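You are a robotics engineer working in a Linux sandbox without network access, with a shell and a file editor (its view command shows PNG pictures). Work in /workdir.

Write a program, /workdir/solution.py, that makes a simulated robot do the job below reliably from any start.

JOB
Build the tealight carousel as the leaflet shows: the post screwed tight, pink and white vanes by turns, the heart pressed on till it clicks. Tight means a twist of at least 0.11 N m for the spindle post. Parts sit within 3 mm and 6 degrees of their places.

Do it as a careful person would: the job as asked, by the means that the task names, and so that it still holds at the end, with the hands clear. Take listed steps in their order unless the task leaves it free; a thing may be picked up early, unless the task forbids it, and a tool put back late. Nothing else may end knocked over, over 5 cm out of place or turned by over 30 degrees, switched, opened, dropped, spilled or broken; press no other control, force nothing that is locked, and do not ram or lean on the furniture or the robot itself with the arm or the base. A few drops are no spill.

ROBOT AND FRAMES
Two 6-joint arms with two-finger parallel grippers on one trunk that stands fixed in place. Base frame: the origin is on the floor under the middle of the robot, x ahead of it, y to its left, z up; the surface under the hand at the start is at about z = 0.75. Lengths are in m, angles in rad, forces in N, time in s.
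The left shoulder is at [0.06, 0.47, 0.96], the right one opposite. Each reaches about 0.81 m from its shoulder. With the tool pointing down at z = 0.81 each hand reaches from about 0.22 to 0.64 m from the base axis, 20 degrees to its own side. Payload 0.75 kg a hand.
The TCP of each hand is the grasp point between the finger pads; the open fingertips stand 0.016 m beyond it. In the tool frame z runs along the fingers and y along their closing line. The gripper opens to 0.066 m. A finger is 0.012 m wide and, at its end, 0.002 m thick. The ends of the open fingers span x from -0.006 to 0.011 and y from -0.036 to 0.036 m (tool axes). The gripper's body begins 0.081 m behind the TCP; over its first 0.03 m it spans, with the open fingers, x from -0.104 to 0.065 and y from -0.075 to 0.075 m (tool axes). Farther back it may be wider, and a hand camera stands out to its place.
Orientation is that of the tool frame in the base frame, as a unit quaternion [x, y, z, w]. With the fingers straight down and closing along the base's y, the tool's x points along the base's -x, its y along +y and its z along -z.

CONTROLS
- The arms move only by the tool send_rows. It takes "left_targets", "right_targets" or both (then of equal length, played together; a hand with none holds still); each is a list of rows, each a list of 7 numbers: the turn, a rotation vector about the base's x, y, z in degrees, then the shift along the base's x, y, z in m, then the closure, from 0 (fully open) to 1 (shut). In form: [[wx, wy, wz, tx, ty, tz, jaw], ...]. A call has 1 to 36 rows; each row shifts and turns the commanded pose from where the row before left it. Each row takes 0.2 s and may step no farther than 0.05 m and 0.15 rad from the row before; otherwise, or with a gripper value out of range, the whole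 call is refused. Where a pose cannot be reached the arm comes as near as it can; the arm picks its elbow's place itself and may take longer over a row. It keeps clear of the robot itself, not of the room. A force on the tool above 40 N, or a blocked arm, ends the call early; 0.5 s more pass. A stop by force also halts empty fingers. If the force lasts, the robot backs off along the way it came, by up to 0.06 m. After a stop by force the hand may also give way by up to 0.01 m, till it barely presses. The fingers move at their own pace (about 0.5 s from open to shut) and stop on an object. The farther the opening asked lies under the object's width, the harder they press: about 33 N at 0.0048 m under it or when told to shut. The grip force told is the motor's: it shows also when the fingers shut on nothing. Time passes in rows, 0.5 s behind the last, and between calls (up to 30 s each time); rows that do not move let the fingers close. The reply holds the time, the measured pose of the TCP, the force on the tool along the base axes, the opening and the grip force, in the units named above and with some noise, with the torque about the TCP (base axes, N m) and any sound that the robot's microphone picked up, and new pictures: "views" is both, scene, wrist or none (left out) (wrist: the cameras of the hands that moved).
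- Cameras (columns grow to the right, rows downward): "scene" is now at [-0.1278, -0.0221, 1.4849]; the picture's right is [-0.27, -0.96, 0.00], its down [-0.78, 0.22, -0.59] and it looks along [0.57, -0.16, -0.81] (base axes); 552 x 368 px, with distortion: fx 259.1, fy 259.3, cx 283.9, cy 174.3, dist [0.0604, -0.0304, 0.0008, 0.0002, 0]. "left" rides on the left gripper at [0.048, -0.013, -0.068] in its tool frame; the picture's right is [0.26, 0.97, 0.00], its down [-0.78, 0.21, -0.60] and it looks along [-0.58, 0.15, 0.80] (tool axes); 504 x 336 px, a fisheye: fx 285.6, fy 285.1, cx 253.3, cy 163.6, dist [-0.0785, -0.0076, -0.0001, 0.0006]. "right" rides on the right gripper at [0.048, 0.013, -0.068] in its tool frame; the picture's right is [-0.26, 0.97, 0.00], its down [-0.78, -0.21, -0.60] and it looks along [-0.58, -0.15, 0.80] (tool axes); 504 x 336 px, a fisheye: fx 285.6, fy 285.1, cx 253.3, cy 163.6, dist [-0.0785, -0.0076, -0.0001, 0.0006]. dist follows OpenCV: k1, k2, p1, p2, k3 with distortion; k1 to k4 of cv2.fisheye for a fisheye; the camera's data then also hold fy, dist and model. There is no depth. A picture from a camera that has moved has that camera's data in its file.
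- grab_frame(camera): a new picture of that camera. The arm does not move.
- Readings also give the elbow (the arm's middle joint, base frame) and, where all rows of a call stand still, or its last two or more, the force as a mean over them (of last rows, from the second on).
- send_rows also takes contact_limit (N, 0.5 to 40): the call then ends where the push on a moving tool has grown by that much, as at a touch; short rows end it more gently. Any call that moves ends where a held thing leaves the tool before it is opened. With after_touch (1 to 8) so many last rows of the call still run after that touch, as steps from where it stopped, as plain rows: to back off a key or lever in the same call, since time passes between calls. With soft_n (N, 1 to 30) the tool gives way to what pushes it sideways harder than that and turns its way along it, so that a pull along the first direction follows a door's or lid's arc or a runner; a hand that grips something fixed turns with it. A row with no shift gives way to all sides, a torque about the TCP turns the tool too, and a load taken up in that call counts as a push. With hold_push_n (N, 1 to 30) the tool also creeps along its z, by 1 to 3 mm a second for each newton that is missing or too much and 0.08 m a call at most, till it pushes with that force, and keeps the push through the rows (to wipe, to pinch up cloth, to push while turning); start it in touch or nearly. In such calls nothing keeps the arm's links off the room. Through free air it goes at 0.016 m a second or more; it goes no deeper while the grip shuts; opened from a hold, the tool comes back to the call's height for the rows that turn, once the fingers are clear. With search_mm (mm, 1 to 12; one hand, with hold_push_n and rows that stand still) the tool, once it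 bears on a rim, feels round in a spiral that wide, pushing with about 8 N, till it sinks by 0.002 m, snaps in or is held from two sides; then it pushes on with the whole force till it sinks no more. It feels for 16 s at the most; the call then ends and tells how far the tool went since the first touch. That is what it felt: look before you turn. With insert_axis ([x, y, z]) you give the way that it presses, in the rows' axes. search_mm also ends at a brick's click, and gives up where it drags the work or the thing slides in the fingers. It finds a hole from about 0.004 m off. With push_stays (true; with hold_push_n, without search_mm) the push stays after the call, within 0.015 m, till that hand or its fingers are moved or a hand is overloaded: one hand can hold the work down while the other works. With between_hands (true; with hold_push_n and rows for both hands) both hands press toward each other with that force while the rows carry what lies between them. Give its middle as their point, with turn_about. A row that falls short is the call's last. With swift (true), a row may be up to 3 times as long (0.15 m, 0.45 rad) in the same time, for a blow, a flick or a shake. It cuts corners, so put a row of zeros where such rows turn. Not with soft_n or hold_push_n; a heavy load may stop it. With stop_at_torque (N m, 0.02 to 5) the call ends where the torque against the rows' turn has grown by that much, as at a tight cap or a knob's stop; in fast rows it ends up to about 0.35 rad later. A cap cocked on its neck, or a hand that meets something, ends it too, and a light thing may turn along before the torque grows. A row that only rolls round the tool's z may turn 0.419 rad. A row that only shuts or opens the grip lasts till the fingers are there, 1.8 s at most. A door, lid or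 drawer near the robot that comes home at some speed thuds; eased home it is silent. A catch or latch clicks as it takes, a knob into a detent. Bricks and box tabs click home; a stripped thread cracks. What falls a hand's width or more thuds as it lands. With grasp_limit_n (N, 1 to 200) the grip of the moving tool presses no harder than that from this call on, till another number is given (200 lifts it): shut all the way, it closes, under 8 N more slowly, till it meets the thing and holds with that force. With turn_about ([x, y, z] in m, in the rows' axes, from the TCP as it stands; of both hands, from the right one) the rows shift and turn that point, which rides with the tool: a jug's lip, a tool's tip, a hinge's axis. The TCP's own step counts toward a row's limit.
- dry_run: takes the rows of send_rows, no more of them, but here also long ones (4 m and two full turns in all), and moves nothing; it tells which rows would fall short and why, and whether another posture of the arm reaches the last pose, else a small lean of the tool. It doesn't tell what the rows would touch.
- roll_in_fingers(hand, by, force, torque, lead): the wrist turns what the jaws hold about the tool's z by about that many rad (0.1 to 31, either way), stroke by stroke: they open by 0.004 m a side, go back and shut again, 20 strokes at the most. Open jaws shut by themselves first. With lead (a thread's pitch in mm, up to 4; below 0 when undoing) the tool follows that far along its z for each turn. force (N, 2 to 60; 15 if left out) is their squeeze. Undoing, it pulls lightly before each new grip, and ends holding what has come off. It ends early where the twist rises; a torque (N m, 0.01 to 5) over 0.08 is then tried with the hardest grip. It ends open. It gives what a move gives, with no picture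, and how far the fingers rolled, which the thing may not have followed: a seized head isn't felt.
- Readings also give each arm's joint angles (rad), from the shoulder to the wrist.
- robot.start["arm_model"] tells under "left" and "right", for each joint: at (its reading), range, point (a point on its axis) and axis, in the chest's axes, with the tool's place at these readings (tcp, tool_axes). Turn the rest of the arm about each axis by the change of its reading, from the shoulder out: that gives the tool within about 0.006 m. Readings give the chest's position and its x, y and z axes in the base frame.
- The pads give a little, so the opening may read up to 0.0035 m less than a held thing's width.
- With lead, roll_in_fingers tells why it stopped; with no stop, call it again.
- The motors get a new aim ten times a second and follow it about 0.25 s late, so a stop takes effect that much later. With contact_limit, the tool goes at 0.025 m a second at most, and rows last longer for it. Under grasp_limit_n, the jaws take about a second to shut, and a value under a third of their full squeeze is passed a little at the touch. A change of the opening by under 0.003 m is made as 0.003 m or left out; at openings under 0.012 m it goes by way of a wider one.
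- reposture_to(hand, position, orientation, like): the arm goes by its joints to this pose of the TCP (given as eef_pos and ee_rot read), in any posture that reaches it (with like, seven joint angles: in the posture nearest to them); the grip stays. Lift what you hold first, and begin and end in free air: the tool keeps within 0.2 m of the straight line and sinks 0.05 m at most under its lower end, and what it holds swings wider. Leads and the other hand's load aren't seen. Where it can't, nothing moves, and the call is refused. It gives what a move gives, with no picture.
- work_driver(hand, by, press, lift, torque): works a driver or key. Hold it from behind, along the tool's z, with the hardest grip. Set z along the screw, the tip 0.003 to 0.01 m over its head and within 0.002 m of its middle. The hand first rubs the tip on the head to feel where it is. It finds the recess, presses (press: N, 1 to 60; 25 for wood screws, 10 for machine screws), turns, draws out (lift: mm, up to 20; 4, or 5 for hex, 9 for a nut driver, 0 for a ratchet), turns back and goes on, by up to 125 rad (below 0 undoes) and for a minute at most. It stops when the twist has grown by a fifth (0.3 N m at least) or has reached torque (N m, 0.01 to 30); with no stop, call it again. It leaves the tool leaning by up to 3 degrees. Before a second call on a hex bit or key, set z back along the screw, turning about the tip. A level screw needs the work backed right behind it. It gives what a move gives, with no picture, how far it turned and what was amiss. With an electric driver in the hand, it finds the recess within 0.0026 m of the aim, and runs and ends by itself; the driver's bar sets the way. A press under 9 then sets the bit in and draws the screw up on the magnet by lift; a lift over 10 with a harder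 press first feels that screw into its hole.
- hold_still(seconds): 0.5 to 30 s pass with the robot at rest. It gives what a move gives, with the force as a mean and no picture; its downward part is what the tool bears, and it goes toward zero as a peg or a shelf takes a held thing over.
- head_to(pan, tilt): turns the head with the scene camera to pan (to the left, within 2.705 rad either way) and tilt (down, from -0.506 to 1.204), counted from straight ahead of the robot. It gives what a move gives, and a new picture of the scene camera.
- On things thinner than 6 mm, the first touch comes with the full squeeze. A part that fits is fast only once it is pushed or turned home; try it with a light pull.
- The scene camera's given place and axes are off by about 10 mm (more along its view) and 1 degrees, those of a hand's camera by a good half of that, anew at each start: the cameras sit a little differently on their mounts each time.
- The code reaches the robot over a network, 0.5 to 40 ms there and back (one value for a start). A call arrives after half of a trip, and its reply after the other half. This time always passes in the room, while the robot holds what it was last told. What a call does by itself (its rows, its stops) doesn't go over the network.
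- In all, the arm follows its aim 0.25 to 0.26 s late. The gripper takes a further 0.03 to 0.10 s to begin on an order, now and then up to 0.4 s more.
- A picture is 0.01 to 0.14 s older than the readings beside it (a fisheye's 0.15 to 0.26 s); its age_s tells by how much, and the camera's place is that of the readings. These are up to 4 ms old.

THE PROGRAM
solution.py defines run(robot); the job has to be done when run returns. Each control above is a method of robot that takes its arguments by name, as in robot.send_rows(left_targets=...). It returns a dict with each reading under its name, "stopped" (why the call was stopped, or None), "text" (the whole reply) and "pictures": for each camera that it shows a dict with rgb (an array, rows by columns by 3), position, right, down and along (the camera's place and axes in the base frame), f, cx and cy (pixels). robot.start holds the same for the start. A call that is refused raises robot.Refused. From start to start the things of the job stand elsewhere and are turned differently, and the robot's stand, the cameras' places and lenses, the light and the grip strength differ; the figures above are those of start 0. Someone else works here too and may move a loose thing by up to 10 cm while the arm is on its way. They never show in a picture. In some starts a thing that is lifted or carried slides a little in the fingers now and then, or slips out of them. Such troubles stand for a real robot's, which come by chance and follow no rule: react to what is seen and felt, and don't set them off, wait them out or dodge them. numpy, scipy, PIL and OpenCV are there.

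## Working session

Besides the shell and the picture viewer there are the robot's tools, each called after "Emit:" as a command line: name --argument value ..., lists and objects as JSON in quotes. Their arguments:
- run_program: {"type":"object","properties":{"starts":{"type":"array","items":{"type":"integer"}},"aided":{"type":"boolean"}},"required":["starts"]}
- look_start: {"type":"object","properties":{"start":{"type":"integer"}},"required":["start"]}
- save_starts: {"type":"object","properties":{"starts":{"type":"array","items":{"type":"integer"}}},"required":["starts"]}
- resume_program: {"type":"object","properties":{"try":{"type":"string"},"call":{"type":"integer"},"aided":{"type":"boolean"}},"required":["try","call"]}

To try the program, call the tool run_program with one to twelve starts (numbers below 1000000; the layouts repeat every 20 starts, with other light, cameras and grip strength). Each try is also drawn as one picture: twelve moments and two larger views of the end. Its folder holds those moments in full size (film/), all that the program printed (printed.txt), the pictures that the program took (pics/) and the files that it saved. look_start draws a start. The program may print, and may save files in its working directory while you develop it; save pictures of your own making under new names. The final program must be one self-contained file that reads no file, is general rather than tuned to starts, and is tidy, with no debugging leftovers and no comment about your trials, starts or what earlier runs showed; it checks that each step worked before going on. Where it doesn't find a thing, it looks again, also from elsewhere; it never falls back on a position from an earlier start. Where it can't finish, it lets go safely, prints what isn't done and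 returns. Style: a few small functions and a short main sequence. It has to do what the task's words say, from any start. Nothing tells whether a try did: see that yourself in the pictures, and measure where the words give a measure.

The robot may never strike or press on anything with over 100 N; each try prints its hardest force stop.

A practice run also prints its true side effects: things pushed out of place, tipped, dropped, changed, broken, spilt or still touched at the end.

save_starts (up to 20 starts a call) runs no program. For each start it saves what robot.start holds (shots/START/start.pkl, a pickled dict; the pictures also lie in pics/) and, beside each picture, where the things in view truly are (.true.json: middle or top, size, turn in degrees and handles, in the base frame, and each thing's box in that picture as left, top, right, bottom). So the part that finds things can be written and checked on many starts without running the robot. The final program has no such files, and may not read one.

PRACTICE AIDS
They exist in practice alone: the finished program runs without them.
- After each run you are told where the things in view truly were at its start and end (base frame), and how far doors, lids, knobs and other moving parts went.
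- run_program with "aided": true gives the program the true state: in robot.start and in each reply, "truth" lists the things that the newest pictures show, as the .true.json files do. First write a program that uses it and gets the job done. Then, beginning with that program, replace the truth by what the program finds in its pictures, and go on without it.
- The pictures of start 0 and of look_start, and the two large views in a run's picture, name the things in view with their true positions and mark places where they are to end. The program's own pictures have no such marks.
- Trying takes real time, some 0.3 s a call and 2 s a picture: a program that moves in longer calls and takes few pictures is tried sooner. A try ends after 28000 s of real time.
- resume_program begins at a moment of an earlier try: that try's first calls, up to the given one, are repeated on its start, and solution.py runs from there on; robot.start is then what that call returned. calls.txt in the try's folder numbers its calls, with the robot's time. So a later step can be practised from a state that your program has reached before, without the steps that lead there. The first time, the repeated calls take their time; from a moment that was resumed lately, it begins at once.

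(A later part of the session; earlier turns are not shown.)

```bash
cd /workdir && cat src/a_geometry.py src/b_shapes.py
```

```text
import copy
import itertools
import re
from collections import Counter, namedtuple
from functools import cached_property, lru_cache, partial

import cv2
import numpy as np
from scipy.spatial import ConvexHull
from scipy.spatial.transform import Rotation

MM = 0.001
UP = np.array([0.0, 0.0, 1.0])
RANDOM = np.random.default_rng(1)


class Trouble(Exception):
    """A step did not come off as planned."""


# ---------------------------------------------------------------- poses (4 x 4 matrices, angles in degrees)

def pose(position=(0, 0, 0), rotation=None):
    matrix = np.eye(4)
    matrix[:3, 3] = position
    if rotation is not None:
        matrix[:3, :3] = rotation
    return matrix


def shift(x=0.0, y=0.0, z=0.0):
    return pose((x, y, z))


def turn(axis, degrees):
    i, j = {"x": (1, 2), "y": (2, 0), "z": (0, 1)}[axis]
    c, s = np.cos(np.radians(degrees)), np.sin(np.radians(degrees))
    matrix = np.eye(4)
    matrix[i, i], matrix[i, j], matrix[j, i], matrix[j, j] = c, -s, s, c
    return matrix


def inverse(a):
    return pose(-a[:3, :3].T @ a[:3, 3], a[:3, :3].T)


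def place(a, points):
    """Points moved by a pose, or by each of many poses."""
    return np.asarray(points) @ a[..., :3, :3].swapaxes(-1, -2) + (a[:3, 3] if a.ndim == 2 else a[:, None, :3, 3])


def nudged(a, step):
    """The pose shifted by step[:3] and turned about its own origin by the rotation vector step[3:]."""
    return pose(a[:3, 3] + step[:3], cv2.Rodrigues(np.array(step[3:], float))[0] @ a[:3, :3])


def search(score, guess, doubt, rounds=7, count=200):
    """The pose with the highest score, found by drawing poses ever closer round the best ones so far."""
    mean = np.zeros(6)
    for _ in range(rounds):
        steps, poses = RANDOM.multivariate_normal(mean, doubt, count), np.tile(guess, (count, 1, 1))
        poses[:, :3, :3] = Rotation.from_rotvec(steps[:, 3:]).as_matrix() @ guess[:3, :3]
        poses[:, :3, 3] += steps[:, :3]
        best = steps[np.argsort(-score(poses))[:count // 8]]
        mean, doubt = best.mean(0), 0.8 * np.cov(best.T) + 0.2 * doubt
    return nudged(guess, mean)


def difference(a, b):
    """The step that nudges b into a."""
    return np.r_[a[:3, 3] - b[:3, 3], Rotation.from_matrix(a[:3, :3] @ b[:3, :3].T).as_rotvec()]


def unit(v):
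    return v / np.maximum(np.linalg.norm(v, axis=-1, keepdims=True), 1e-12)


def heading(v):
    return np.degrees(np.arctan2(v[1], v[0]))


def angle(u, v):
    return np.degrees(np.arccos(np.clip(unit(u) @ unit(v), -1, 1)))


def wrap(degrees, period=360.0):
    return (degrees + period / 2) % period - period / 2


def ramp(x, low, high):
    return np.clip((x - low) / (high - low), 0, 1)


# ---------------------------------------------------------------- shapes (outlines in mm, results in m)

def circle(radius, sides=32, phase=0.0):
    a = np.radians(phase) + np.arange(sides) * 2 * np.pi / sides
    return radius * np.c_[np.cos(a), np.sin(a)]


def box(x0, x1, y0, y1):
    return np.array([[x0, y0], [x1, y0], [x1, y1], [x0, y1]], float)


class Piece:
    """A convex body between two outlines, with points along its edges.

    A "solid" hides what is behind it, a "wall" does not, a "bore" is a wall seen from within
    and a "mark" is the rim of a hole in a top face. Edges without a colour are not looked for.
    """

    def __init__(self, outline, low, high, colour=None, at=np.eye(4), kind="solid", spacing=1.5, top=None):
        order = -1 if kind in ("bore", "mark") else 1
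        lower, upper = (np.c_[ring, np.full(len(ring), z)][::order] for ring, z in ((outline, low), (outline if top is None else top, high)))
        sides = unit(np.cross(np.roll(upper, -1, 0) - lower, upper - np.roll(lower, -1, 0)))
        rows = []
        for i, side in enumerate(sides):
            edges = [(upper[i], upper[i + 1 - len(sides)], UP, side)]
            if kind != "mark":
                edges += [(lower[i], lower[i + 1 - len(sides)], -UP, side), (lower[i], upper[i], sides[i - 1], side)]
            for start, end, first, second in edges:
                count = max(1, round(np.linalg.norm(end - start) / spacing))
                rows += [(start + (end - start) * (k + 0.5) / count, unit(end - start), first, second) for k in range(count)]
        rows = np.array(rows)
        self.points = place(at, rows[:, 0] * MM)
        self.tangent, self.first, self.second = (rows[:, k] @ at[:3, :3].T for k in (1, 2, 3))
        self.corners = place(at, np.r_[lower, upper] * MM)
        self.normals = np.r_[sides, [UP, -UP]] @ at[:3, :3].T
        self.extent = (self.normals @ self.corners.T).max(1)
        self.middle = self.corners.mean(0)
        self.radius = np.linalg.norm(self.corners - self.middle, axis=1).max()
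        self.colour, self.kind = colour, kind

    def crossed(self, points, eye, margin):
        """Which of the lines from the points to the eye pass through the body."""
        aside = np.sum((self.middle - eye) ** 2) - (unit(points - eye) @ (self.middle - eye)) ** 2
        near = np.flatnonzero((aside < (self.radius + 2 * abs(margin)) ** 2) & (self.distance(eye) > 12 * MM))
        depth = self.extent + margin - points[near] @ self.normals.T
        rate = (eye - points[near]) @ self.normals.T
        t = depth / np.where(np.abs(rate) < 1e-9, 1e-9, rate)
        hit = np.zeros(len(points), bool)
        hit[near] = np.where(rate < 0, t, 0).max(1) < np.where(rate < 0, 1, t).min(1)
        return hit

    def skin(self, area=25 * MM ** 2):
        """The colour, points spread evenly over the surface, and their normals scaled to the area that each stands for."""
        hull = ConvexHull(self.corners)
        a, b, c = self.corners[hull.simplices].swapaxes(0, 1)
        count = int(hull.area / area) + 1
        faces = np.searchsorted(np.cumsum(np.linalg.norm(np.cross(b - a, c - a), axis=1) / 2), (np.arange(count) + 0.5) * hull.area / count)
        u, v = (np.arange(count)[:, None] * step % 1 for step in (0.75488, 0.56984))
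        u, v = np.where(u + v > 1, 1 - u, u), np.where(u + v > 1, 1 - v, v)
        return self.colour, a[faces] + u * (b - a)[faces] + v * (c - a)[faces], hull.equations[faces, :3] * hull.area / count

    def distance(self, points):
        return (points @ self.normals.T - self.extent).max(-1)


class Shape:
    def __init__(self, *pieces):
        self.pieces = pieces
        self.bodies = [piece for piece in pieces if piece.kind in ("solid", "wall")]
        self.solids = [piece for piece in pieces if piece.kind == "solid"]
        for name in ("points", "tangent", "first", "second", "corners"):
            setattr(self, name, np.concatenate([getattr(piece, name) for piece in pieces]))
        self.colour = np.concatenate([[piece.colour or ""] * len(piece.points) for piece in pieces])
        self.marks = np.concatenate([[piece.kind == "mark"] * len(piece.points) for piece in pieces])
        self.middle = (self.corners.min(0) + self.corners.max(0)) / 2
        self.radius = np.linalg.norm(self.corners - self.middle, axis=1).max()

    @cached_property
    def skin(self):
        return [piece.skin() for piece in self.solids if piece.colour not in (None, "any")]

    def outline(self, eye):
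        """The edge points that stand out against something of another colour."""
        first, second = (np.einsum("ij,ij->i", normal, eye - self.points) > 0 for normal in (self.first, self.second))
        seen = np.flatnonzero(np.where(self.marks, first, first != second) & (self.colour != ""))
        for solid in self.solids:
            alike = (self.colour[seen] == solid.colour) & ~self.marks[seen]
            seen = seen[~solid.crossed(self.points[seen] + (self.points[seen] - eye) * alike[:, None], eye, -0.05 * MM)]
        return seen

    def hides(self, points, eye, margin):
        return np.any([solid.crossed(points, eye, margin) for solid in self.solids], 0)


def clearance(a, a_pose, b, b_pose, enough):
    """The gap between two shapes, up to enough; below zero where they overlap."""
    to_b = inverse(b_pose) @ a_pose
    if np.linalg.norm(place(to_b, a.middle) - b.middle) > a.radius + b.radius + enough:
        return enough
    middles, radii = place(to_b, [p.middle for p in a.bodies]), np.array([p.radius for p in a.bodies])
    for other in b.bodies:
        for k in np.flatnonzero(other.distance(middles) - radii < enough):
            own = a.bodies[k]
            enough = min(enough, other.distance(place(to_b, own.points)).min(), own.distance(place(inverse(to_b), other.points)).min())
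    return enough


def vane_shape(colour):
    half = np.array([(26, 4), (40.3, 17), (68, 20.8), (76, 12)])
    return Shape(Piece(box(-3.5, 3.5, -3.5, 3.5), -13, 0, "beige"), Piece(box(-4.2, 27.7, -4.8, 4.8), 0, 12.6, colour),
                 Piece(np.r_[half * [1, -1], half[::-1]], -0.9, 0.9, colour, shift(z=6.4 * MM) @ turn("x", 28)))


@lru_cache(None)
def hand_shape(gap_mm):
    """The gripper in its tool frame. Only the fingers' edges are looked for."""
    pieces = [Piece(box(-30, 28, -75, 75), -110, -72, spacing=6), Piece(box(-40, 38, -36, 36), -140, -76, spacing=6),
              Piece(box(36, 63, -26, 26), -102, -70, spacing=6), Piece(box(-111, -40, -23, 23), -145, -95, spacing=6),
              Piece(box(-32, 30, -36, 36), -230, -140, spacing=10)]
    for sign in (1, -1):
        def section(x0, x1, y0, y1):
            return box(x0, x1, *sorted((sign * (gap_mm / 2 + y0), sign * (gap_mm / 2 + y1))))

        pieces += [Piece(section(-21.3, 19.3, 5.3, 25.7), -40, 14.9, "dark", top=section(-1.55, 8.3, -0.15, 1.75)),
                   Piece(section(-29, 33, 6, 32), -66, -39, spacing=4, top=section(-22, 24, 5, 29))]
    return Shape(*pieces)


RINGS = [turn("z", 45 + 90 * k) @ shift(54 * MM, 0, 16 * MM) for k in range(4)]
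BLOCKS = [shift(-70 * MM, y * MM) for y in (-294, -232, -170, 170, 232, 294)]
SOCKETS = [turn("z", 60 * k) @ shift(21 * MM, 0, 18 * MM) for k in range(6)]
STANDS = [Piece(box(-w, w, -w, w), 0, 20, "beige", at, kind) for at in BLOCKS for w, kind in ((12.3, "solid"), (3.75, "mark"))]
BOARD = Shape(Piece(box(-190, 150, -380, 380), -0.02, 0, "teal", kind="wall", spacing=8), *STANDS)
PLINTH = Shape(Piece(circle(84, 64), 0, 15, "grey", spacing=4), Piece(circle(83, 64), 15, 16, "grey", spacing=4),
               Piece(circle(11), 16, 20.3, "gold"), Piece(circle(4, 16), 20.3, 32.3, "gold"),
               *[Piece(circle(r), 0, 6.4, "gold", at, kind) for at in RINGS for r, kind in ((22.6, "wall"), (20, "bore"))])
KIT = Shape(*BOARD.pieces, *PLINTH.pieces)
TEALIGHT = Shape(Piece(circle(18.9, 48), 0, 15.9, spacing=4), Piece(circle(18.7, 48), 15.9, 16, "wax", spacing=2.5), Piece(circle(0.8, 4), 16, 23))
WAX = Shape(Piece(circle(18.0, 64), 15.15, 15.25, "rosy"))
POST = Shape(Piece(circle(11.8), 0, 15.3, "gold"), Piece(circle(6.7), 15.3, 76.7, "gold"), Piece(circle(12.1), 76.7, 95.4, "gold"),
             Piece(circle(2.8, 16), 95.4, 137, "any"))
HUB = Shape(Piece(circle(33, 6, 30), 0, 18, "brown"), Piece(circle(3.5, 16), 0, 18, "brown", kind="mark"),
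            *[Piece(box(-3.82, 3.82, -3.82, 3.82), -18, 0, "brown", at, "mark") for at in SOCKETS])
HEART = Shape(Piece(circle(7.9, 24), 0, 18, "gold"),
              *[Piece(outline, -6.2, 6.2, "red", turn("x", 90)) for outline in (
                  circle(7.3, 24) + [7.6, 35.1], circle(7.3, 24) + [-7.6, 35.1], [(0, 18.3), (12.3, 29.1), (0, 35.1), (-12.3, 29.1)])])
CAROUSEL = Shape(Piece(circle(14, 8), 20, 160, spacing=6), Piece(circle(100, 20), 128, 157, spacing=8))
FOREARM_SHAPE = Shape(Piece(circle(34, 6), 0, 310, spacing=20))
VANES = {colour: vane_shape(colour) for colour in ("pink", "white")}
ROOM = Shape(Piece(box(-190, 150, -380, 380), -30, -2, spacing=100), Piece(box(-400, 500, -600, 600), -200, -11, spacing=200),
             Piece(box(235, 400, -280, 280), -9, 275, spacing=30))
FIXTURES = Shape(*ROOM.pieces, *STANDS)
```

```bash
cd /workdir && cat src/d_arm.py
```

```text
# ---------------------------------------------------------------- the arms

SHOULDERS = {"left": np.array([0.06, 0.47, 0.96]), "right": np.array([0.06, -0.47, 0.96])}
UPPER_ARM, FOREARM, HAND = 0.30594, 0.3, 0.1997
SOFTNESS = np.array([0.24, 0.24, 0.24, 1.05, 0.82, 1.05])  # degrees for each N m
WANDER = np.array([0.1, 0.22, 0.36, 0.19, 0.25, 0.19])  # degrees by which the motors' aims stray anew in every long move
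OPEN = 0.066
TIP = np.array([3.4, 0.0, 14.9]) * MM


def aim(azimuth, tilt, roll=0.0):
    """A tool that points down, swung by tilt towards azimuth."""
    return turn("z", azimuth) @ turn("y", 180 - tilt) @ turn("z", roll)


def forward(side, q):
    return (pose(SHOULDERS[side]) @ turn("z", q[0]) @ turn("y", q[1]) @ shift(z=UPPER_ARM) @ turn("y", q[2]) @ shift(z=FOREARM)
            @ turn("z", q[3]) @ turn("y", q[4]) @ turn("z", q[5]) @ shift(z=HAND))


def joints(side, tool):
    """The joint angles for a tool pose, or for each of many."""
    x, y, z = np.moveaxis(tool[..., :3, 3] - HAND * tool[..., :3, 2] - SHOULDERS[side], -1, 0)
    elbow = np.arccos(np.clip((x * x + y * y + z * z - UPPER_ARM ** 2 - FOREARM ** 2) / (2 * UPPER_ARM * FOREARM), -1, 1))
    waist = np.arctan2(y, x)
    lean = np.arctan2(np.hypot(x, y), z) - np.arctan2(FOREARM * np.sin(elbow), UPPER_ARM + FOREARM * np.cos(elbow))
    cw, sw, cp, sp = (f(a)[..., None] for a in (waist, lean + elbow) for f in (np.cos, np.sin))
    ahead, aside, up = cw * tool[..., 0, :3] + sw * tool[..., 1, :3], cw * tool[..., 1, :3] - sw * tool[..., 0, :3], tool[..., 2, :3]
    across, along = cp * ahead - sp * up, sp * ahead + cp * up
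    wrist = np.arctan2(aside[..., 2], across[..., 2]), np.arccos(np.clip(along[..., 2], -1, 1)), np.arctan2(along[..., 1], -along[..., 0])
    return np.degrees(np.stack([waist, lean, elbow, *wrist], -1))


def weight_on(q):
    """Roughly the torque (N m) with which the arm's own weight turns each joint."""
    s = np.sin(np.radians([q[1], q[1] + q[2], q[3], q[4]]))
    c = np.cos(np.radians([q[1], q[1] + q[2], q[3], q[4]]))
    elbow = 2.47 * s[1] + 0.53 * (s[1] * c[3] + c[1] * c[2] * s[3])
    return np.array([0, 4.07 * s[0] + elbow, elbow, -0.53 * s[1] * s[2] * s[3], 0.53 * (s[1] * c[2] * c[3] + c[1] * s[3]), 0])


class Calibration:
    """Where a tool and its camera truly are on the board, given the readings. Learned from every picture.

    The state holds the errors of the shoulder's place, the joints' zeros and their sag, of the camera's mount,
    and what is left over in the present posture.
    """

    LEFT_OVER = np.diag(spread(0.3, 0.06))

    def __init__(self, side, board, mount):
        self.side, self.root, self.mount = side, inverse(board) @ pose(SHOULDERS[side]), mount
        self.state, self.pictures = np.zeros(30), 0
        self.doubt = np.diag(np.r_[np.diag(spread((20, 20, 4), (0.4, 0.4, 2))), np.square([0.1, 1.5, 1.5, 3, 3, 4]),
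                                   np.square([0.01, 0.15, 0.22, 0.75, 0.75, 0.01]), np.diag(spread(7, 0.9)), self.LEFT_OVER])

    def tool(self, q, state=None):
        x = self.state if state is None else state
        arm = pose(-SHOULDERS[self.side]) @ forward(self.side, q + x[6:12] + x[12:18] * weight_on(q))
        return nudged(nudged(self.root, x[:6]) @ arm, x[24:])

    def lens(self, state=None):
        return nudged(self.mount, (self.state if state is None else state)[18:24])

    def rough_joints(self, tools):
        return joints(self.side, pose(SHOULDERS[self.side]) @ inverse(nudged(self.root, self.state[:6])) @ tools) - self.state[6:12]

    def joints(self, tool):
        q = self.rough_joints(nudged(tool, -self.state[24:]))
        return q - self.state[12:18] * weight_on(q - self.state[12:18] * weight_on(q))

    def forget(self, degrees):
        kept = np.r_[np.ones(24), np.full(6, np.exp(-degrees / 40))]
        self.state, self.doubt = self.state * kept, self.doubt * np.outer(kept, kept)
        self.doubt[24:, 24:] += np.diag(self.LEFT_OVER) * (1 - kept[-1] ** 2)

    def expected(self, camera):
        """How the state moves what a camera at camera(state) sees, and the covariance of that."""
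        at = camera(self.state)
        slopes = np.array([difference(at @ inverse(camera(self.state + 1e-5 * axis)), np.eye(4)) for axis in np.eye(30)]).T / 1e-5
        return slopes, slopes @ self.doubt @ slopes.T

    def learn(self, view, shape, camera, reaches, at=np.eye(4)):
        """Corrects the state by a known shape; camera(state) is the camera's pose in that shape's frame."""
        view.pose = camera(self.state)
        slopes, expected = self.expected(camera)
        found = fit([view], shape, at, expected, reaches)
        if found.support > 0.3 and found.count > 40:
            gain = self.doubt @ slopes.T @ np.linalg.inv(expected)
            self.state = self.state + gain @ difference(found.pose, np.eye(4))
            self.doubt = self.doubt - gain @ (expected - found.doubt) @ gain.T
        view.pose = camera(self.state)
        return found


def sag(q):
    """How far (degrees) the arm's weight pulls each joint off its command."""
    return weight_on(q) * SOFTNESS


def best_shift(cost):
    """The shift of up to about 2 cm with the least cost, found on ever finer grids."""
    best = np.zeros(3)
    for size in (2.5 * MM, 0.8 * MM, 0.2 * MM, 0.05 * MM):
        trials = best + size * np.mgrid[-6:7, -6:7, -6:7].reshape(3, -1).T
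        best = trials[np.argmin(cost(trials))]
    return best


class Arm:
    """One arm. A joint follows its command only once that has crossed the joint's play, so each move leads by that much."""

    def __init__(self, robot, side, board):
        self.robot, self.side, self.jaw, self.heard = robot, side, 0.0, set()
        self.read(robot.start)
        self.command = forward(side, self.q - sag(self.q))
        self.widths = np.array([0.32, 0.8, 0.6, 0.28, 0.16, 0.36])
        self.stray, self.unsure = np.zeros(6), np.array([np.diag([0.5, 0.2 * width, 0]) ** 2 for width in self.widths])
        self.calibration = Calibration(side, board, inverse(self.reading) @ camera_of(robot.start["pictures"][side]))
        self.shoulder = self.calibration.root[:3, 3]

    def read(self, reply):
        self.reply, self.gap = reply, reply[self.side + "_finger_gap"]
        mirror = 1 if self.side == "right" else -1
        counts = np.degrees(np.delete(reply[self.side + "_joint angles"], 2)) * [mirror, 1, 1, mirror, 1, mirror] + [0, 11.24, -11.15, 0, 0, 0]
        self.reading = pose(reply[self.side + "_eef_pos"], forward(self.side, counts)[:3, :3])
        self.q = joints(self.side, self.reading)

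    @property
    def pose(self):
        return self.calibration.tool(self.q)

    @property
    def eye(self):
        return (self.pose @ self.calibration.lens())[:3, 3]

    @property
    def shape(self):
        return hand_shape(round(self.gap / MM))

    def limbs(self, tool, gap):
        """The hand and the forearm at a tool pose."""
        q = self.calibration.rough_joints(tool) + self.calibration.state[6:12]
        elbow = nudged(self.calibration.root, self.calibration.state[:6]) @ turn("z", q[0]) @ turn("y", q[1]) @ shift(z=UPPER_ARM) @ turn("y", q[2])
        return [(hand_shape(round(gap / MM)), tool), (FOREARM_SHAPE, elbow)]

    def play(self, q):
        return self.widths * [1, 0.2 + weight_on(q)[1] / 6, 1, 1, 1, 1]

    def efforts(self):
        """The torque of each motor beyond what carries the arm."""
        slopes = np.array([difference(forward(self.side, self.q + axis / 100), self.reading) for axis in np.eye(6)]) * 100
        return -np.degrees(slopes @ np.r_[self.reply[self.side + "_ft_force"], self.reply[self.side + "_wrist_torque"]])

    def send(self, commands, **options):
        """Plays commanded poses as rows."""
        start, rows = self.q, []
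        for command in commands:
            step = difference(command, self.command)
            count = int(max(np.linalg.norm(step[:3]) / 0.048, np.linalg.norm(step[3:]) / 0.145)) + 1
            rows += [[*np.degrees(step[3:] / count).round(6).tolist(), *(step[:3] / count).tolist(), self.jaw]] * count
            self.command = command
        for k in range(0, len(rows), 36):
            self.read(self.robot.send_rows(**{self.side + "_targets": rows[k:k + 36]}, **options))
            self.heard |= set(re.findall(r"\w+", str(self.reply.get("heard", ""))))
            if self.reply["stopped"] or "hold_push_n" in options:
                self.command, self.stray = forward(self.side, self.q - sag(self.q) + SOFTNESS * self.efforts()), np.zeros(6)
                self.unsure[:, 0, 0] += 0.3
                break
        moved = np.linalg.norm(self.q - start)
        self.unsure[:, 0, 0] += min(moved, 60) / 1200
        self.calibration.forget(moved)
        if self.reply["stopped"] and "hold_push_n" not in options:
            raise Trouble("the %s arm was %s" % (self.side, self.reply["stopped"]))

    def correct(self, ways, misses):
        """Joints that were pushed show where the command truly stands, how wide their play is and how their aim has strayed."""
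        slopes = np.c_[np.abs(ways), -ways, np.abs(ways)]
        spreads = np.einsum("jab,jb->ja", self.unsure, slopes)
        gains = spreads / ((slopes * spreads).sum(1) + 0.05 ** 2)[:, None]
        self.unsure -= gains[:, :, None] * spreads[:, None]
        self.command = forward(self.side, joints(self.side, self.command) + (gains[:, 0] + gains[:, 2]) * misses)
        self.widths, self.stray = np.maximum(self.widths + gains[:, 1] * misses, 0.1), self.stray + gains[:, 2] * misses

    def swing(self, path, free=True, rest=True):
        """Runs through joint angles and rests in the middle of the play. Only a free move teaches the arm its play."""
        self.command, self.stray = forward(self.side, joints(self.side, self.command) - self.stray), np.zeros(6)
        self.unsure[:, 2], self.unsure[:, :, 2], self.unsure[:, 2, 2] = 0, 0, WANDER ** 2
        last, commands = self.q, []
        for goal in path:
            stride = difference(forward(self.side, goal), forward(self.side, last))
            count = int(max(np.linalg.norm(stride[:3]) / 0.035, np.linalg.norm(stride[3:]) / 0.12, np.abs(goal - last).max() / 12)) + 1
            ways = np.sign(goal - last) * (np.abs(goal - last) > 0.12)
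            commands += [q - sag(q) + ways * self.play(q) for q in np.linspace(last, goal, count + 1)[1:]]
            last = goal
        commands += ([commands[-1]] * 2 + [last - sag(last)]) * rest
        self.send([forward(self.side, q) for q in commands])
        if free:
            self.correct(ways, self.q - last)

    def line(self, goal, free=True, pace=0.008):
        """Takes the tool along a straight line."""
        start = self.pose
        step = difference(goal, start)
        count = int(max(np.linalg.norm(step[:3]) / pace, np.linalg.norm(step[3:]) / 0.06)) + 1
        self.swing([self.calibration.joints(nudged(start, step * k / count)) for k in range(1, count + 1)], free)

    def slide(self, offset, point=TIP, free=True, pace=0.003):
        """Shifts a point of the tool by a few mm. The command does not turn, which keeps the motors' aim steadier."""
        q, command, commands, play = self.q, self.command, [], self.play(self.q)
        start = place(self.calibration.tool(q), point)
        count = int(np.linalg.norm(offset) / pace) + 1
        for k in range(1, count + 1):
            here = place(self.calibration.tool(q), point)
            lever = self.lever(q, point)
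            slack = joints(self.side, command) + sag(q) - q
            rates = np.array([joints(self.side, pose(MM * axis) @ command) + sag(q) - q - slack for axis in np.eye(3)]) / MM

            def moves(shifts):
                pull = slack + shifts @ rates
                return pull - np.clip(pull, -play, play)

            def tension(shifts):
                return (((slack + shifts @ rates) / play) ** 4).sum(-1)

            wanted = start + np.multiply(offset, k / count) - here
            step = best_shift(lambda s: ((moves(s) @ lever - wanted) ** 2).sum(-1) / MM ** 2 + 0.02 * (moves(s) ** 2).sum(-1) + 1e-4 * tension(s))
            command, moved = pose(step) @ command, moves(step)
            q, slack = q + moved, slack + step @ rates - moved
            commands.append(command)
        ways, before = np.sign(moved) * (np.abs(moved) > 0.005), self.q
        self.send(commands + [command] * 2 + [pose(best_shift(tension)) @ command])
        self.unsure[:, 2, 2] += (0.4 * WANDER) ** 2
        if free:
            self.correct(np.where(np.abs(self.q - q) > 0.12, np.sign(self.q - before), ways), self.q - q)

    def trim(self, goal, point, within, tries=6):
        """Brings a point of the tool to within so many mm (level, upright) of where the goal pose has it."""
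        for _ in range(tries):
            miss = place(goal, point) - place(self.pose, point)
            note("      trim", miss * 1000, np.array(self.reply[self.side + "_ft_force"]))  # dev
            if np.hypot(*miss[:2]) < within[0] * MM and abs(miss[2]) < within[1] * MM:
                return True
            self.slide(miss, point) if np.linalg.norm(miss) < 5 * MM else self.line(goal)
        return False

    def lever(self, q, point):
        """How far each joint moves a point of the tool for each degree."""
        here = place(self.calibration.tool(q), point)
        return np.array([place(self.calibration.tool(q + axis / 100), point) - here for axis in np.eye(6)]) * 100

    def press(self, q, point, newtons):
        """Presses straight down with a point of the tool, by leading each joint as far as its share of the load bends it."""
        torques = np.degrees(self.lever(q, point) @ -UP) * newtons
        self.send([forward(self.side, q - sag(q) + SOFTNESS * torques + np.tanh(3 * torques) * self.play(q))] * 3)

    def feel(self, point):
        """Bears down on a rim and feels round for the hole."""
        self.press(self.q, point, 2)
        self.send([self.command] * 3, hold_push_n=3, insert_axis=[0, 0, -1], search_mm=3)
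        note("    feel", said(self)[:2], np.array(self.reply[self.side + "_ft_force"]))  # dev

    def grip(self, gap, force=200):
        self.jaw = float(np.clip(1 - gap / OPEN, 0, 1))
        for _ in range(3):
            self.send([self.command], grasp_limit_n=force)
            if gap or self.reply[self.side + "_gripper_force"] > 0.6 * min(force, 20):
                break
```

```bash
cd /workdir && cat src/c_vision.py src/e_parts.py
```

```text
# ---------------------------------------------------------------- pictures

def colour_maps(rgb):
    """How much each pixel looks like each material."""
    r, g, b = cv2.split(cv2.GaussianBlur(rgb, (0, 0), 0.7))
    total = r + g + b + 30
    red, yellow, light = (r - g) / total, (g - b) / total, (r + g + b) / 3
    neutral = 1 - ramp(np.hypot(red, yellow), 0.04, 0.08)
    return dict(
        pink=ramp(red, 0.04, 0.12) * ramp(-yellow, -0.01, 0.02),
        red=ramp(red, 0.17, 0.27) * ramp(-yellow, -0.03, 0.0),
        wax=ramp(light, 110, 150) * ramp(-yellow, -0.03, -0.005) * ramp(-red, -0.14, -0.1) * ramp(red, -0.05, -0.02),
        rosy=ramp(red + 0.08 * ramp(light, 205, 250), 0.005, 0.06) * ramp(-red, -0.19, -0.15) * ramp(-yellow, -0.04, -0.02) * ramp(light, 80, 120),
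        gold=ramp(yellow, 0.06, 0.14),
        beige=ramp(yellow, 0.02, 0.06) * ramp(red, -0.04, 0.0),
        brown=ramp(0.85 * red - yellow, -0.003, 0.012) * ramp(yellow, 0.0, 0.03) * ramp(-light, -200, -160),
        white=neutral * ramp(light, 60, 110),
        grey=ramp(red, -0.09, -0.05),
        teal=ramp(-red, 0.04, 0.09),
        dark=neutral * ramp(-light, -130, -90),
        any=np.ones_like(r))


def sample(image, pixels):
    pixels = pixels.astype(np.float32)
    return cv2.remap(image, pixels[..., 0], pixels[..., 1], cv2.INTER_LINEAR, borderMode=cv2.BORDER_REPLICATE)


class View:
    """A picture, the pose of its camera and the things (shape, pose) that may stand in the way."""

    def __init__(self, picture, at, screens=()):
        self.rgb = picture["rgb"].astype(np.float32)
        self.maps = colour_maps(self.rgb)
        self.focal = np.array([picture["f"], picture["fy"]])
        self.centre = np.array([picture["cx"], picture["cy"]])
        self.lens, self.fisheye = picture["dist"], picture["model"] == "fisheye"
        self.pose, self.screens = at, list(screens)

    def pixels(self, local):
        """Where points given in the camera's frame appear."""
        off = np.maximum(np.hypot(local[..., 0], local[..., 1]), 1e-9)
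        theta = np.minimum(np.arctan2(off, local[..., 2]), 1.5 if self.fisheye else 1.0)
        r, terms = (theta, self.lens[:4]) if self.fisheye else (np.tan(theta), self.lens[:2])
        return self.centre + self.focal * local[..., :2] * (r * np.polyval(np.r_[terms[::-1], 1], r * r) / off)[..., None]

    def project(self, points):
        return self.pixels(place(inverse(self.pose), points))

    def inside(self, pixels):
        framed = np.all((pixels > 3) & (pixels < np.array(self.rgb.shape[1::-1]) - 4), -1)
        return framed & (np.linalg.norm((pixels - self.centre) / self.focal, axis=-1) < 0.97)

    def evidence(self, colour, points):
        """From 1 where the picture has that colour at the points to -1 where it has another; 0 where it cannot tell."""
        pixels = self.project(points)
        return (2 * sample(self.maps[colour], pixels) - 1) * (1 - sample(self.maps["dark"], pixels)) * self.inside(pixels)

    def shows(self, points, screens=()):
        seen = self.inside(self.project(points))
        for shape, at in [*self.screens, *screens]:
            back = inverse(at)
            seen[seen] = ~shape.hides(place(back, points[seen]), place(back, self.pose[:3, 3]), 0.7 * MM)
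        return seen


def find_edges(view, shape, at, seen, reach):
    """Looks across the expected edges for the real ones: their pixels, normals (shorter at close range) and weights."""
    local = inverse(view.pose) @ at
    points, marks = shape.points[seen], shape.marks[seen, None]
    pixels = view.pixels(place(local, points))
    along = view.pixels(place(local, points + 1e-4 * shape.tangent[seen])) - pixels
    outward = view.pixels(place(local, points + 1e-4 * (shape.first[seen] * ~marks + shape.second[seen]))) - pixels
    normal = unit(along[:, ::-1] * [1, -1])
    normal *= np.sign(np.einsum("ij,ij->i", normal, outward) + 1e-12)[:, None]
    offsets = np.arange(-reach - 3, reach + 4)
    lines = pixels[:, None] + offsets[:, None] * normal[:, None]
    rgb, member = sample(view.rgb, lines), np.zeros(lines.shape[:2], np.float32)
    for colour in set(shape.colour[seen]):
        rows = shape.colour[seen] == colour
        member[rows] = sample(view.maps[colour], lines[rows])
        if colour == "rosy":
            rgb[rows] = 60 * member[rows, :, None]

    def moved(values, by):
        return values[:, 3 + by:4 + by + 2 * reach]

    step = moved(rgb, -1) - moved(rgb, 1) + 0.5 * (moved(rgb, -2) - moved(rgb, 2))
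    contrast = np.linalg.norm(step, axis=2)
    peak = (contrast >= np.roll(contrast, 1, 1)) & (contrast >= np.roll(contrast, -1, 1))
    within, without = np.maximum(moved(member, -2), moved(member, -3)), np.minimum(moved(member, 2), moved(member, 3))
    score = within * np.where(marks, step.sum(2) > 0, 1 - 0.85 * without) * np.minimum(contrast, 150) * peak
    best = np.argmax(score * np.exp(-0.5 * (offsets[3:-3] / (0.8 * reach)) ** 2), 1)
    rows = np.arange(len(seen))
    window = rgb[rows[:, None], best[:, None] + np.arange(1, 6)]
    slope = np.maximum(np.einsum("ijk,ik->ij", window[:, :-1] - window[:, 1:], unit(step[rows, best])), 0) ** 1.5
    offset = best - reach + slope @ [-1.5, -0.5, 0.5, 1.5] / (slope.sum(1) + 1e-6)
    closeness = np.maximum(0.14 / np.linalg.norm(place(local, points), axis=1), 1)
    return pixels + offset[:, None] * normal, normal / closeness[:, None], ramp(score[rows, best], 12, 50)


Fit = namedtuple("Fit", "pose doubt support count")


def fit(views, shape, guess, doubt, reaches=(8, 5, 3, 2), screens=()):
    """Lays the shape's edges on those in the pictures. doubt is the covariance of the guess."""
    at, stiffness = guess, np.linalg.inv(doubt)
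    for reach in reaches:
        found = []
        for view in views:
            seen = shape.outline((inverse(at) @ view.pose)[:3, 3])
            seen = seen[view.shows(place(at, shape.points[seen]), screens)]
            if len(seen) > 3:
                found.append((view, shape.points[seen], *find_edges(view, shape, at, seen, reach)))
        if not found:
            return Fit(guess, doubt, 0.0, 0)

        def misses(trial):
            return np.concatenate([np.einsum("ij,ij->i", v.project(place(trial, p)) - pixels, n) for v, p, pixels, n, _ in found])

        weight = np.concatenate([f[4] for f in found])
        share = np.concatenate([np.full(len(f[4]), 1 / (0.5 + f[4].sum() / 150)) for f in found])
        miss = misses(at)
        slopes = np.array([misses(nudged(at, 1e-5 * axis)) - miss for axis in np.eye(6)]).T / 1e-5
        for scale in np.maximum(0.5, reach / np.array([2, 4, 8, 16])):
            trust = weight * share / (1 + (miss / scale) ** 2) / max(1, scale) ** 2
            information = slopes.T @ (slopes * trust[:, None]) + stiffness
            at = nudged(at, -np.linalg.solve(information, slopes.T @ (trust * miss) + stiffness @ difference(at, guess)))
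            miss = misses(at)
    return Fit(at, np.linalg.inv(information), np.mean(weight * (np.abs(miss) < 1.2)), len(miss))


def coverage(views, shape, poses):
    """How many pixels of its own colours the shape covers in each of the poses, less those of other colours."""
    total = np.zeros(len(poses))
    for colour, spots, areas in shape.skin:
        points, facing = place(poses, spots), areas @ poses[:, :3, :3].swapaxes(1, 2)
        for view in views:
            sight = view.pose[:3, 3] - points
            size = np.maximum(np.einsum("ijk,ijk->ij", facing, sight), 0) / np.einsum("ijk,ijk->ij", sight, sight) ** 1.5
            total += (view.evidence(colour, points) * size).sum(1) * view.focal.prod()
    return total


def spread(mm, degrees):
    """The covariance of a pose that is known to about so many mm and degrees."""
    return np.diag(np.r_[np.broadcast_to(mm, 3) * MM, np.radians(np.broadcast_to(degrees, 3))] ** 2)


def camera_of(picture):
    return pose(picture["position"], Rotation.from_matrix(np.c_[picture["right"], picture["down"], picture["along"]]).as_matrix())


# ---------------------------------------------------------------- finding the parts

Grasp = namedtuple("Grasp", "tool width fits")
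Kind = namedtuple("Kind", "name shape colour count sure force grasps rests leans yaws rolls", defaults=[(0,)])


def pinches(point, width, frames, leans, fits=True, rolls=(0,)):
    """Grasps with the fingertips at a point (mm) of the part. Those that fit serve to set it into its place."""
    return [Grasp(pose(np.multiply(point, MM)) @ frame @ aim(0, lean, roll) @ pose(-TIP), width * MM, fits)
            for frame in frames for lean in leans for roll in rolls]


def about(start, step):
    return [turn("z", yaw) for yaw in range(start, 360, step)]


def lying(roll, pitch=0):
    return turn("y", pitch) @ turn("x", roll)


LEVEL = [np.eye(4)]
EITHER_WAY = (0, 180)
VANE_GRASPS = (pinches((3, 0, 4.5), 9.6, LEVEL, (-44, -36, -28, -20), True, EITHER_WAY)
               + pinches((3, 0, 4.5), 9.6, LEVEL, (0, 15, 30), False, EITHER_WAY)
               + pinches((17, 0, 4.5), 9.6, LEVEL, (-30, -15, 0, 15), False, EITHER_WAY)
               + pinches((17, 0, 8.1), 9.6, [lying(180)], (-15, 0, 15), False, EITHER_WAY)
               + pinches((16, 1.5, 6.3), 12.6, [lying(90)], (-30, -15, 0, 15, 30), False, EITHER_WAY)
               + pinches((24, 1.5, 6.3), 12.6, [lying(90)], (-30, -15, 0, 15, 30), False, EITHER_WAY)
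               + pinches((58, -5.3, 3.6), 1.8, [lying(118)], (-25, 0, 25), False, EITHER_WAY)
               + pinches((0, 0, -5.5), 7, [lying(180) @ turn("z", 90)], (-60, -45, -30, 0, 30, 45, 60), False, EITHER_WAY))
HEART_GRASPS = [grasp for sign in (1, -1) for grasp in (
    pinches((0, 1.5 * sign, 8.5), 15.8, [turn("z", 90 * sign)], (36, 44, 52), True, EITHER_WAY)
    + pinches((0, 1.5 * sign, 8.5), 15.8, [turn("z", 90 * sign)], (70, 85, 100, 115, 130, 142), False, EITHER_WAY)
    + pinches((0, 1.5 * sign, 21), 42.4, [lying(94 * sign)], (-48, -35, -20, 20, 35, 48), False, EITHER_WAY))]
KINDS = {kind.name: kind for kind in (
    Kind("plinth", PLINTH, "grey", 1, 0.62, 0, [], [], LEVEL, range(0, 90, 15)),
    Kind("post", POST, "gold", 1, 0.62, 200, pinches((0, 0, 82), 24.2, about(0, 15), (32, 38, 45)), LEVEL, LEVEL, [0]),
    Kind("hub", HUB, "brown", 1, 0.62, 200, pinches((0, 0, 7), 57.2, about(30, 60), (15, 25, 32, 40, 48)), LEVEL, LEVEL, range(0, 60, 15)),
    Kind("heart", HEART, "red", 1, 0.62, 200, HEART_GRASPS, [lying(94), lying(-94)], [lying(94)], range(0, 360, 20)),
    *[Kind(colour + " vane", VANES[colour], colour, 3, 0.75, 200, VANE_GRASPS, [lying(-38, 11), lying(-74, -6), lying(-100, -13), lying(170)],
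           [lying(roll) for roll in range(-165, 180, 30)], range(0, 360, 15), (0, 12, -12)) for colour in VANES],
    Kind("tealight", TEALIGHT, "wax", 4, 0.82, 14, pinches((0, 0, 10.5), 38, about(0, 20), (0, 12, 24, 34)), LEVEL, LEVEL, [0]))}


def grounded(shape, at):
    """The pose raised or lowered till the shape just touches the board."""
    return shift(z=-place(at, shape.corners)[:, 2].min()) @ at


def seeds(views, kind, count):
    """The small spots on and round the board that have the part's colour in most pictures."""
    grid = np.mgrid[-260:221:4, -480:481:4].transpose(1, 2, 0) * MM
    merit, found = np.zeros(grid.shape[:2]), []
    for height in (60 * MM,) if kind.name == "post" else (3 * MM, 14 * MM, 26 * MM):
        evidence = np.array([view.evidence(kind.colour, np.dstack([grid, np.full(grid.shape[:2], height)])) for view in views])
        agreement = cv2.GaussianBlur(evidence.sum(0) / (np.abs(evidence).sum(0) + 1), (0, 0), 1.0)
        merit = np.maximum(merit, np.minimum(cv2.morphologyEx(agreement, cv2.MORPH_TOPHAT, np.ones((14, 14))), agreement + 0.7))
    merit[(grid[..., 0] > 0.19) | (np.linalg.norm(grid, axis=2) < 92 * MM) & (kind.colour in ("white", "wax", "gold"))] = 0
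    while len(found) < count and merit.max() > 0.3:
        peak = np.argmax(merit)
        blobs = cv2.connectedComponents((merit > 0.55 * merit.max()).astype(np.uint8))[1]
        away = np.linalg.norm(grid - grid.reshape(-1, 2)[peak], axis=2)
        found.append(grid[(blobs == blobs.flat[peak]) & (away < 1.6 * kind.shape.radius)].mean(0))
        merit[np.minimum(away, np.linalg.norm(grid - found[-1], axis=2)) < 25 * MM] = 0
    return found


def weigh(views, kind, guess):
    """The fit from this guess and its merit."""
    found = fit(views, kind.shape, guess, spread(4, 10), (10, 7, 5, 3, 2), [(BOARD, np.eye(4))])
    sunk = ramp(-clearance(kind.shape, found.pose, ROOM, np.eye(4), 0), 0, 4 * MM)
    return (1 - 0.7 * sunk) * found.support ** 3 * coverage(views, kind.shape, found.pose[None])[0] / max(len(views), 1), kind, found


def examine(views, kind, spot):
    """The poses in which a part of this kind best explains what the pictures show round a spot."""
    views = [view for view in views if view.shows(np.array([[*spot, 0.015]]))[0]]
    views = sorted(views, key=lambda view: np.linalg.norm(view.pose[:2, 3] - spot))[:5]
    middle = np.concatenate([spots for colour, spots, _ in kind.shape.skin if colour == kind.colour]).mean(0)
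    poses = [turn("z", yaw) @ lean for lean in kind.leans for yaw in kind.yaws]
    poses = np.array([shift(*spot - place(at, middle)[:2]) @ grounded(kind.shape, at) for at in poses])
    scores, options = coverage(views, kind.shape, poses), []
    for attempt in range(8):
        if views and np.isfinite(scores.max()) and (attempt < 2 or 0.22 < max(option[2].support for option in options) < 0.8):
            guess = poses[np.argmax(scores)]
            scores[np.einsum("ijk,jk->i", poses[:, :3, :3], guess[:3, :3]) > 2.2] = -np.inf
            at = search(lambda trials: coverage(views, kind.shape, trials @ pose(-middle)), guess @ pose(middle), spread(7, 12), 6, 80)
            options.append(weigh(views, kind, at @ pose(-middle)))
            if "vane" in kind.name and options[-1][2].support > 0.45:
                options.append(weigh(views, kind, options[-1][2].pose @ shift(z=12.8 * MM) @ turn("x", 180)))
    return options


class Part:
    """A thing of the kit. Its pose is kept relative to what carries it: a hand, another part or (None) the board.

    Once it has entered its place it is not lifted again; begun then tells how to take hold of it and where it is to go.
    """

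    def __init__(self, kind, at):
        self.kind, self.shape, self.at = kind, kind.shape, at
        self.on, self.grasp, self.begun, self.fitted = None, None, None, False

    @property
    def pose(self):
        return self.on.pose @ self.at if self.on else self.at

    @property
    def middle(self):
        return place(self.pose, self.shape.middle)

    @property
    def held(self):
        return isinstance(self.on, Arm)

    def put(self, at, on=None):
        self.at, self.on = inverse(on.pose) @ at if on else at, on


def find_parts(views, known):
    """The parts that the pictures show and that the known ones still lack: the clear ones at once, then the best of the rest."""
    def lacking(kind):
        return kind.count - sum(part.kind is kind for part in parts)

    def admit(options, slack):
        for merit, kind, found in sorted(options, key=lambda option: -option[0]):
            new = Part(kind, found.pose)
            if merit > 0 and found.support > kind.sure - slack and lacking(kind) and all(np.linalg.norm(new.middle - p.middle) > 0.024 for p in parts):
                new.found = merit, found  # dev
                parts.append(new)

    parts, unclear = list(known), []
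    for kind in filter(lacking, KINDS.values()):
        for spot in seeds(views, kind, 20):
            taken = [np.linalg.norm(place(p.pose, p.shape.points)[:, :2] - spot, axis=1).min() < 0.012 for p in parts if p.kind is kind]
            if lacking(kind) and not any(taken):
                options = examine(views, kind, spot)
                admit(options, 0.0)
                unclear += options
    admit(unclear, 0.12)
    return parts[len(known):]
```

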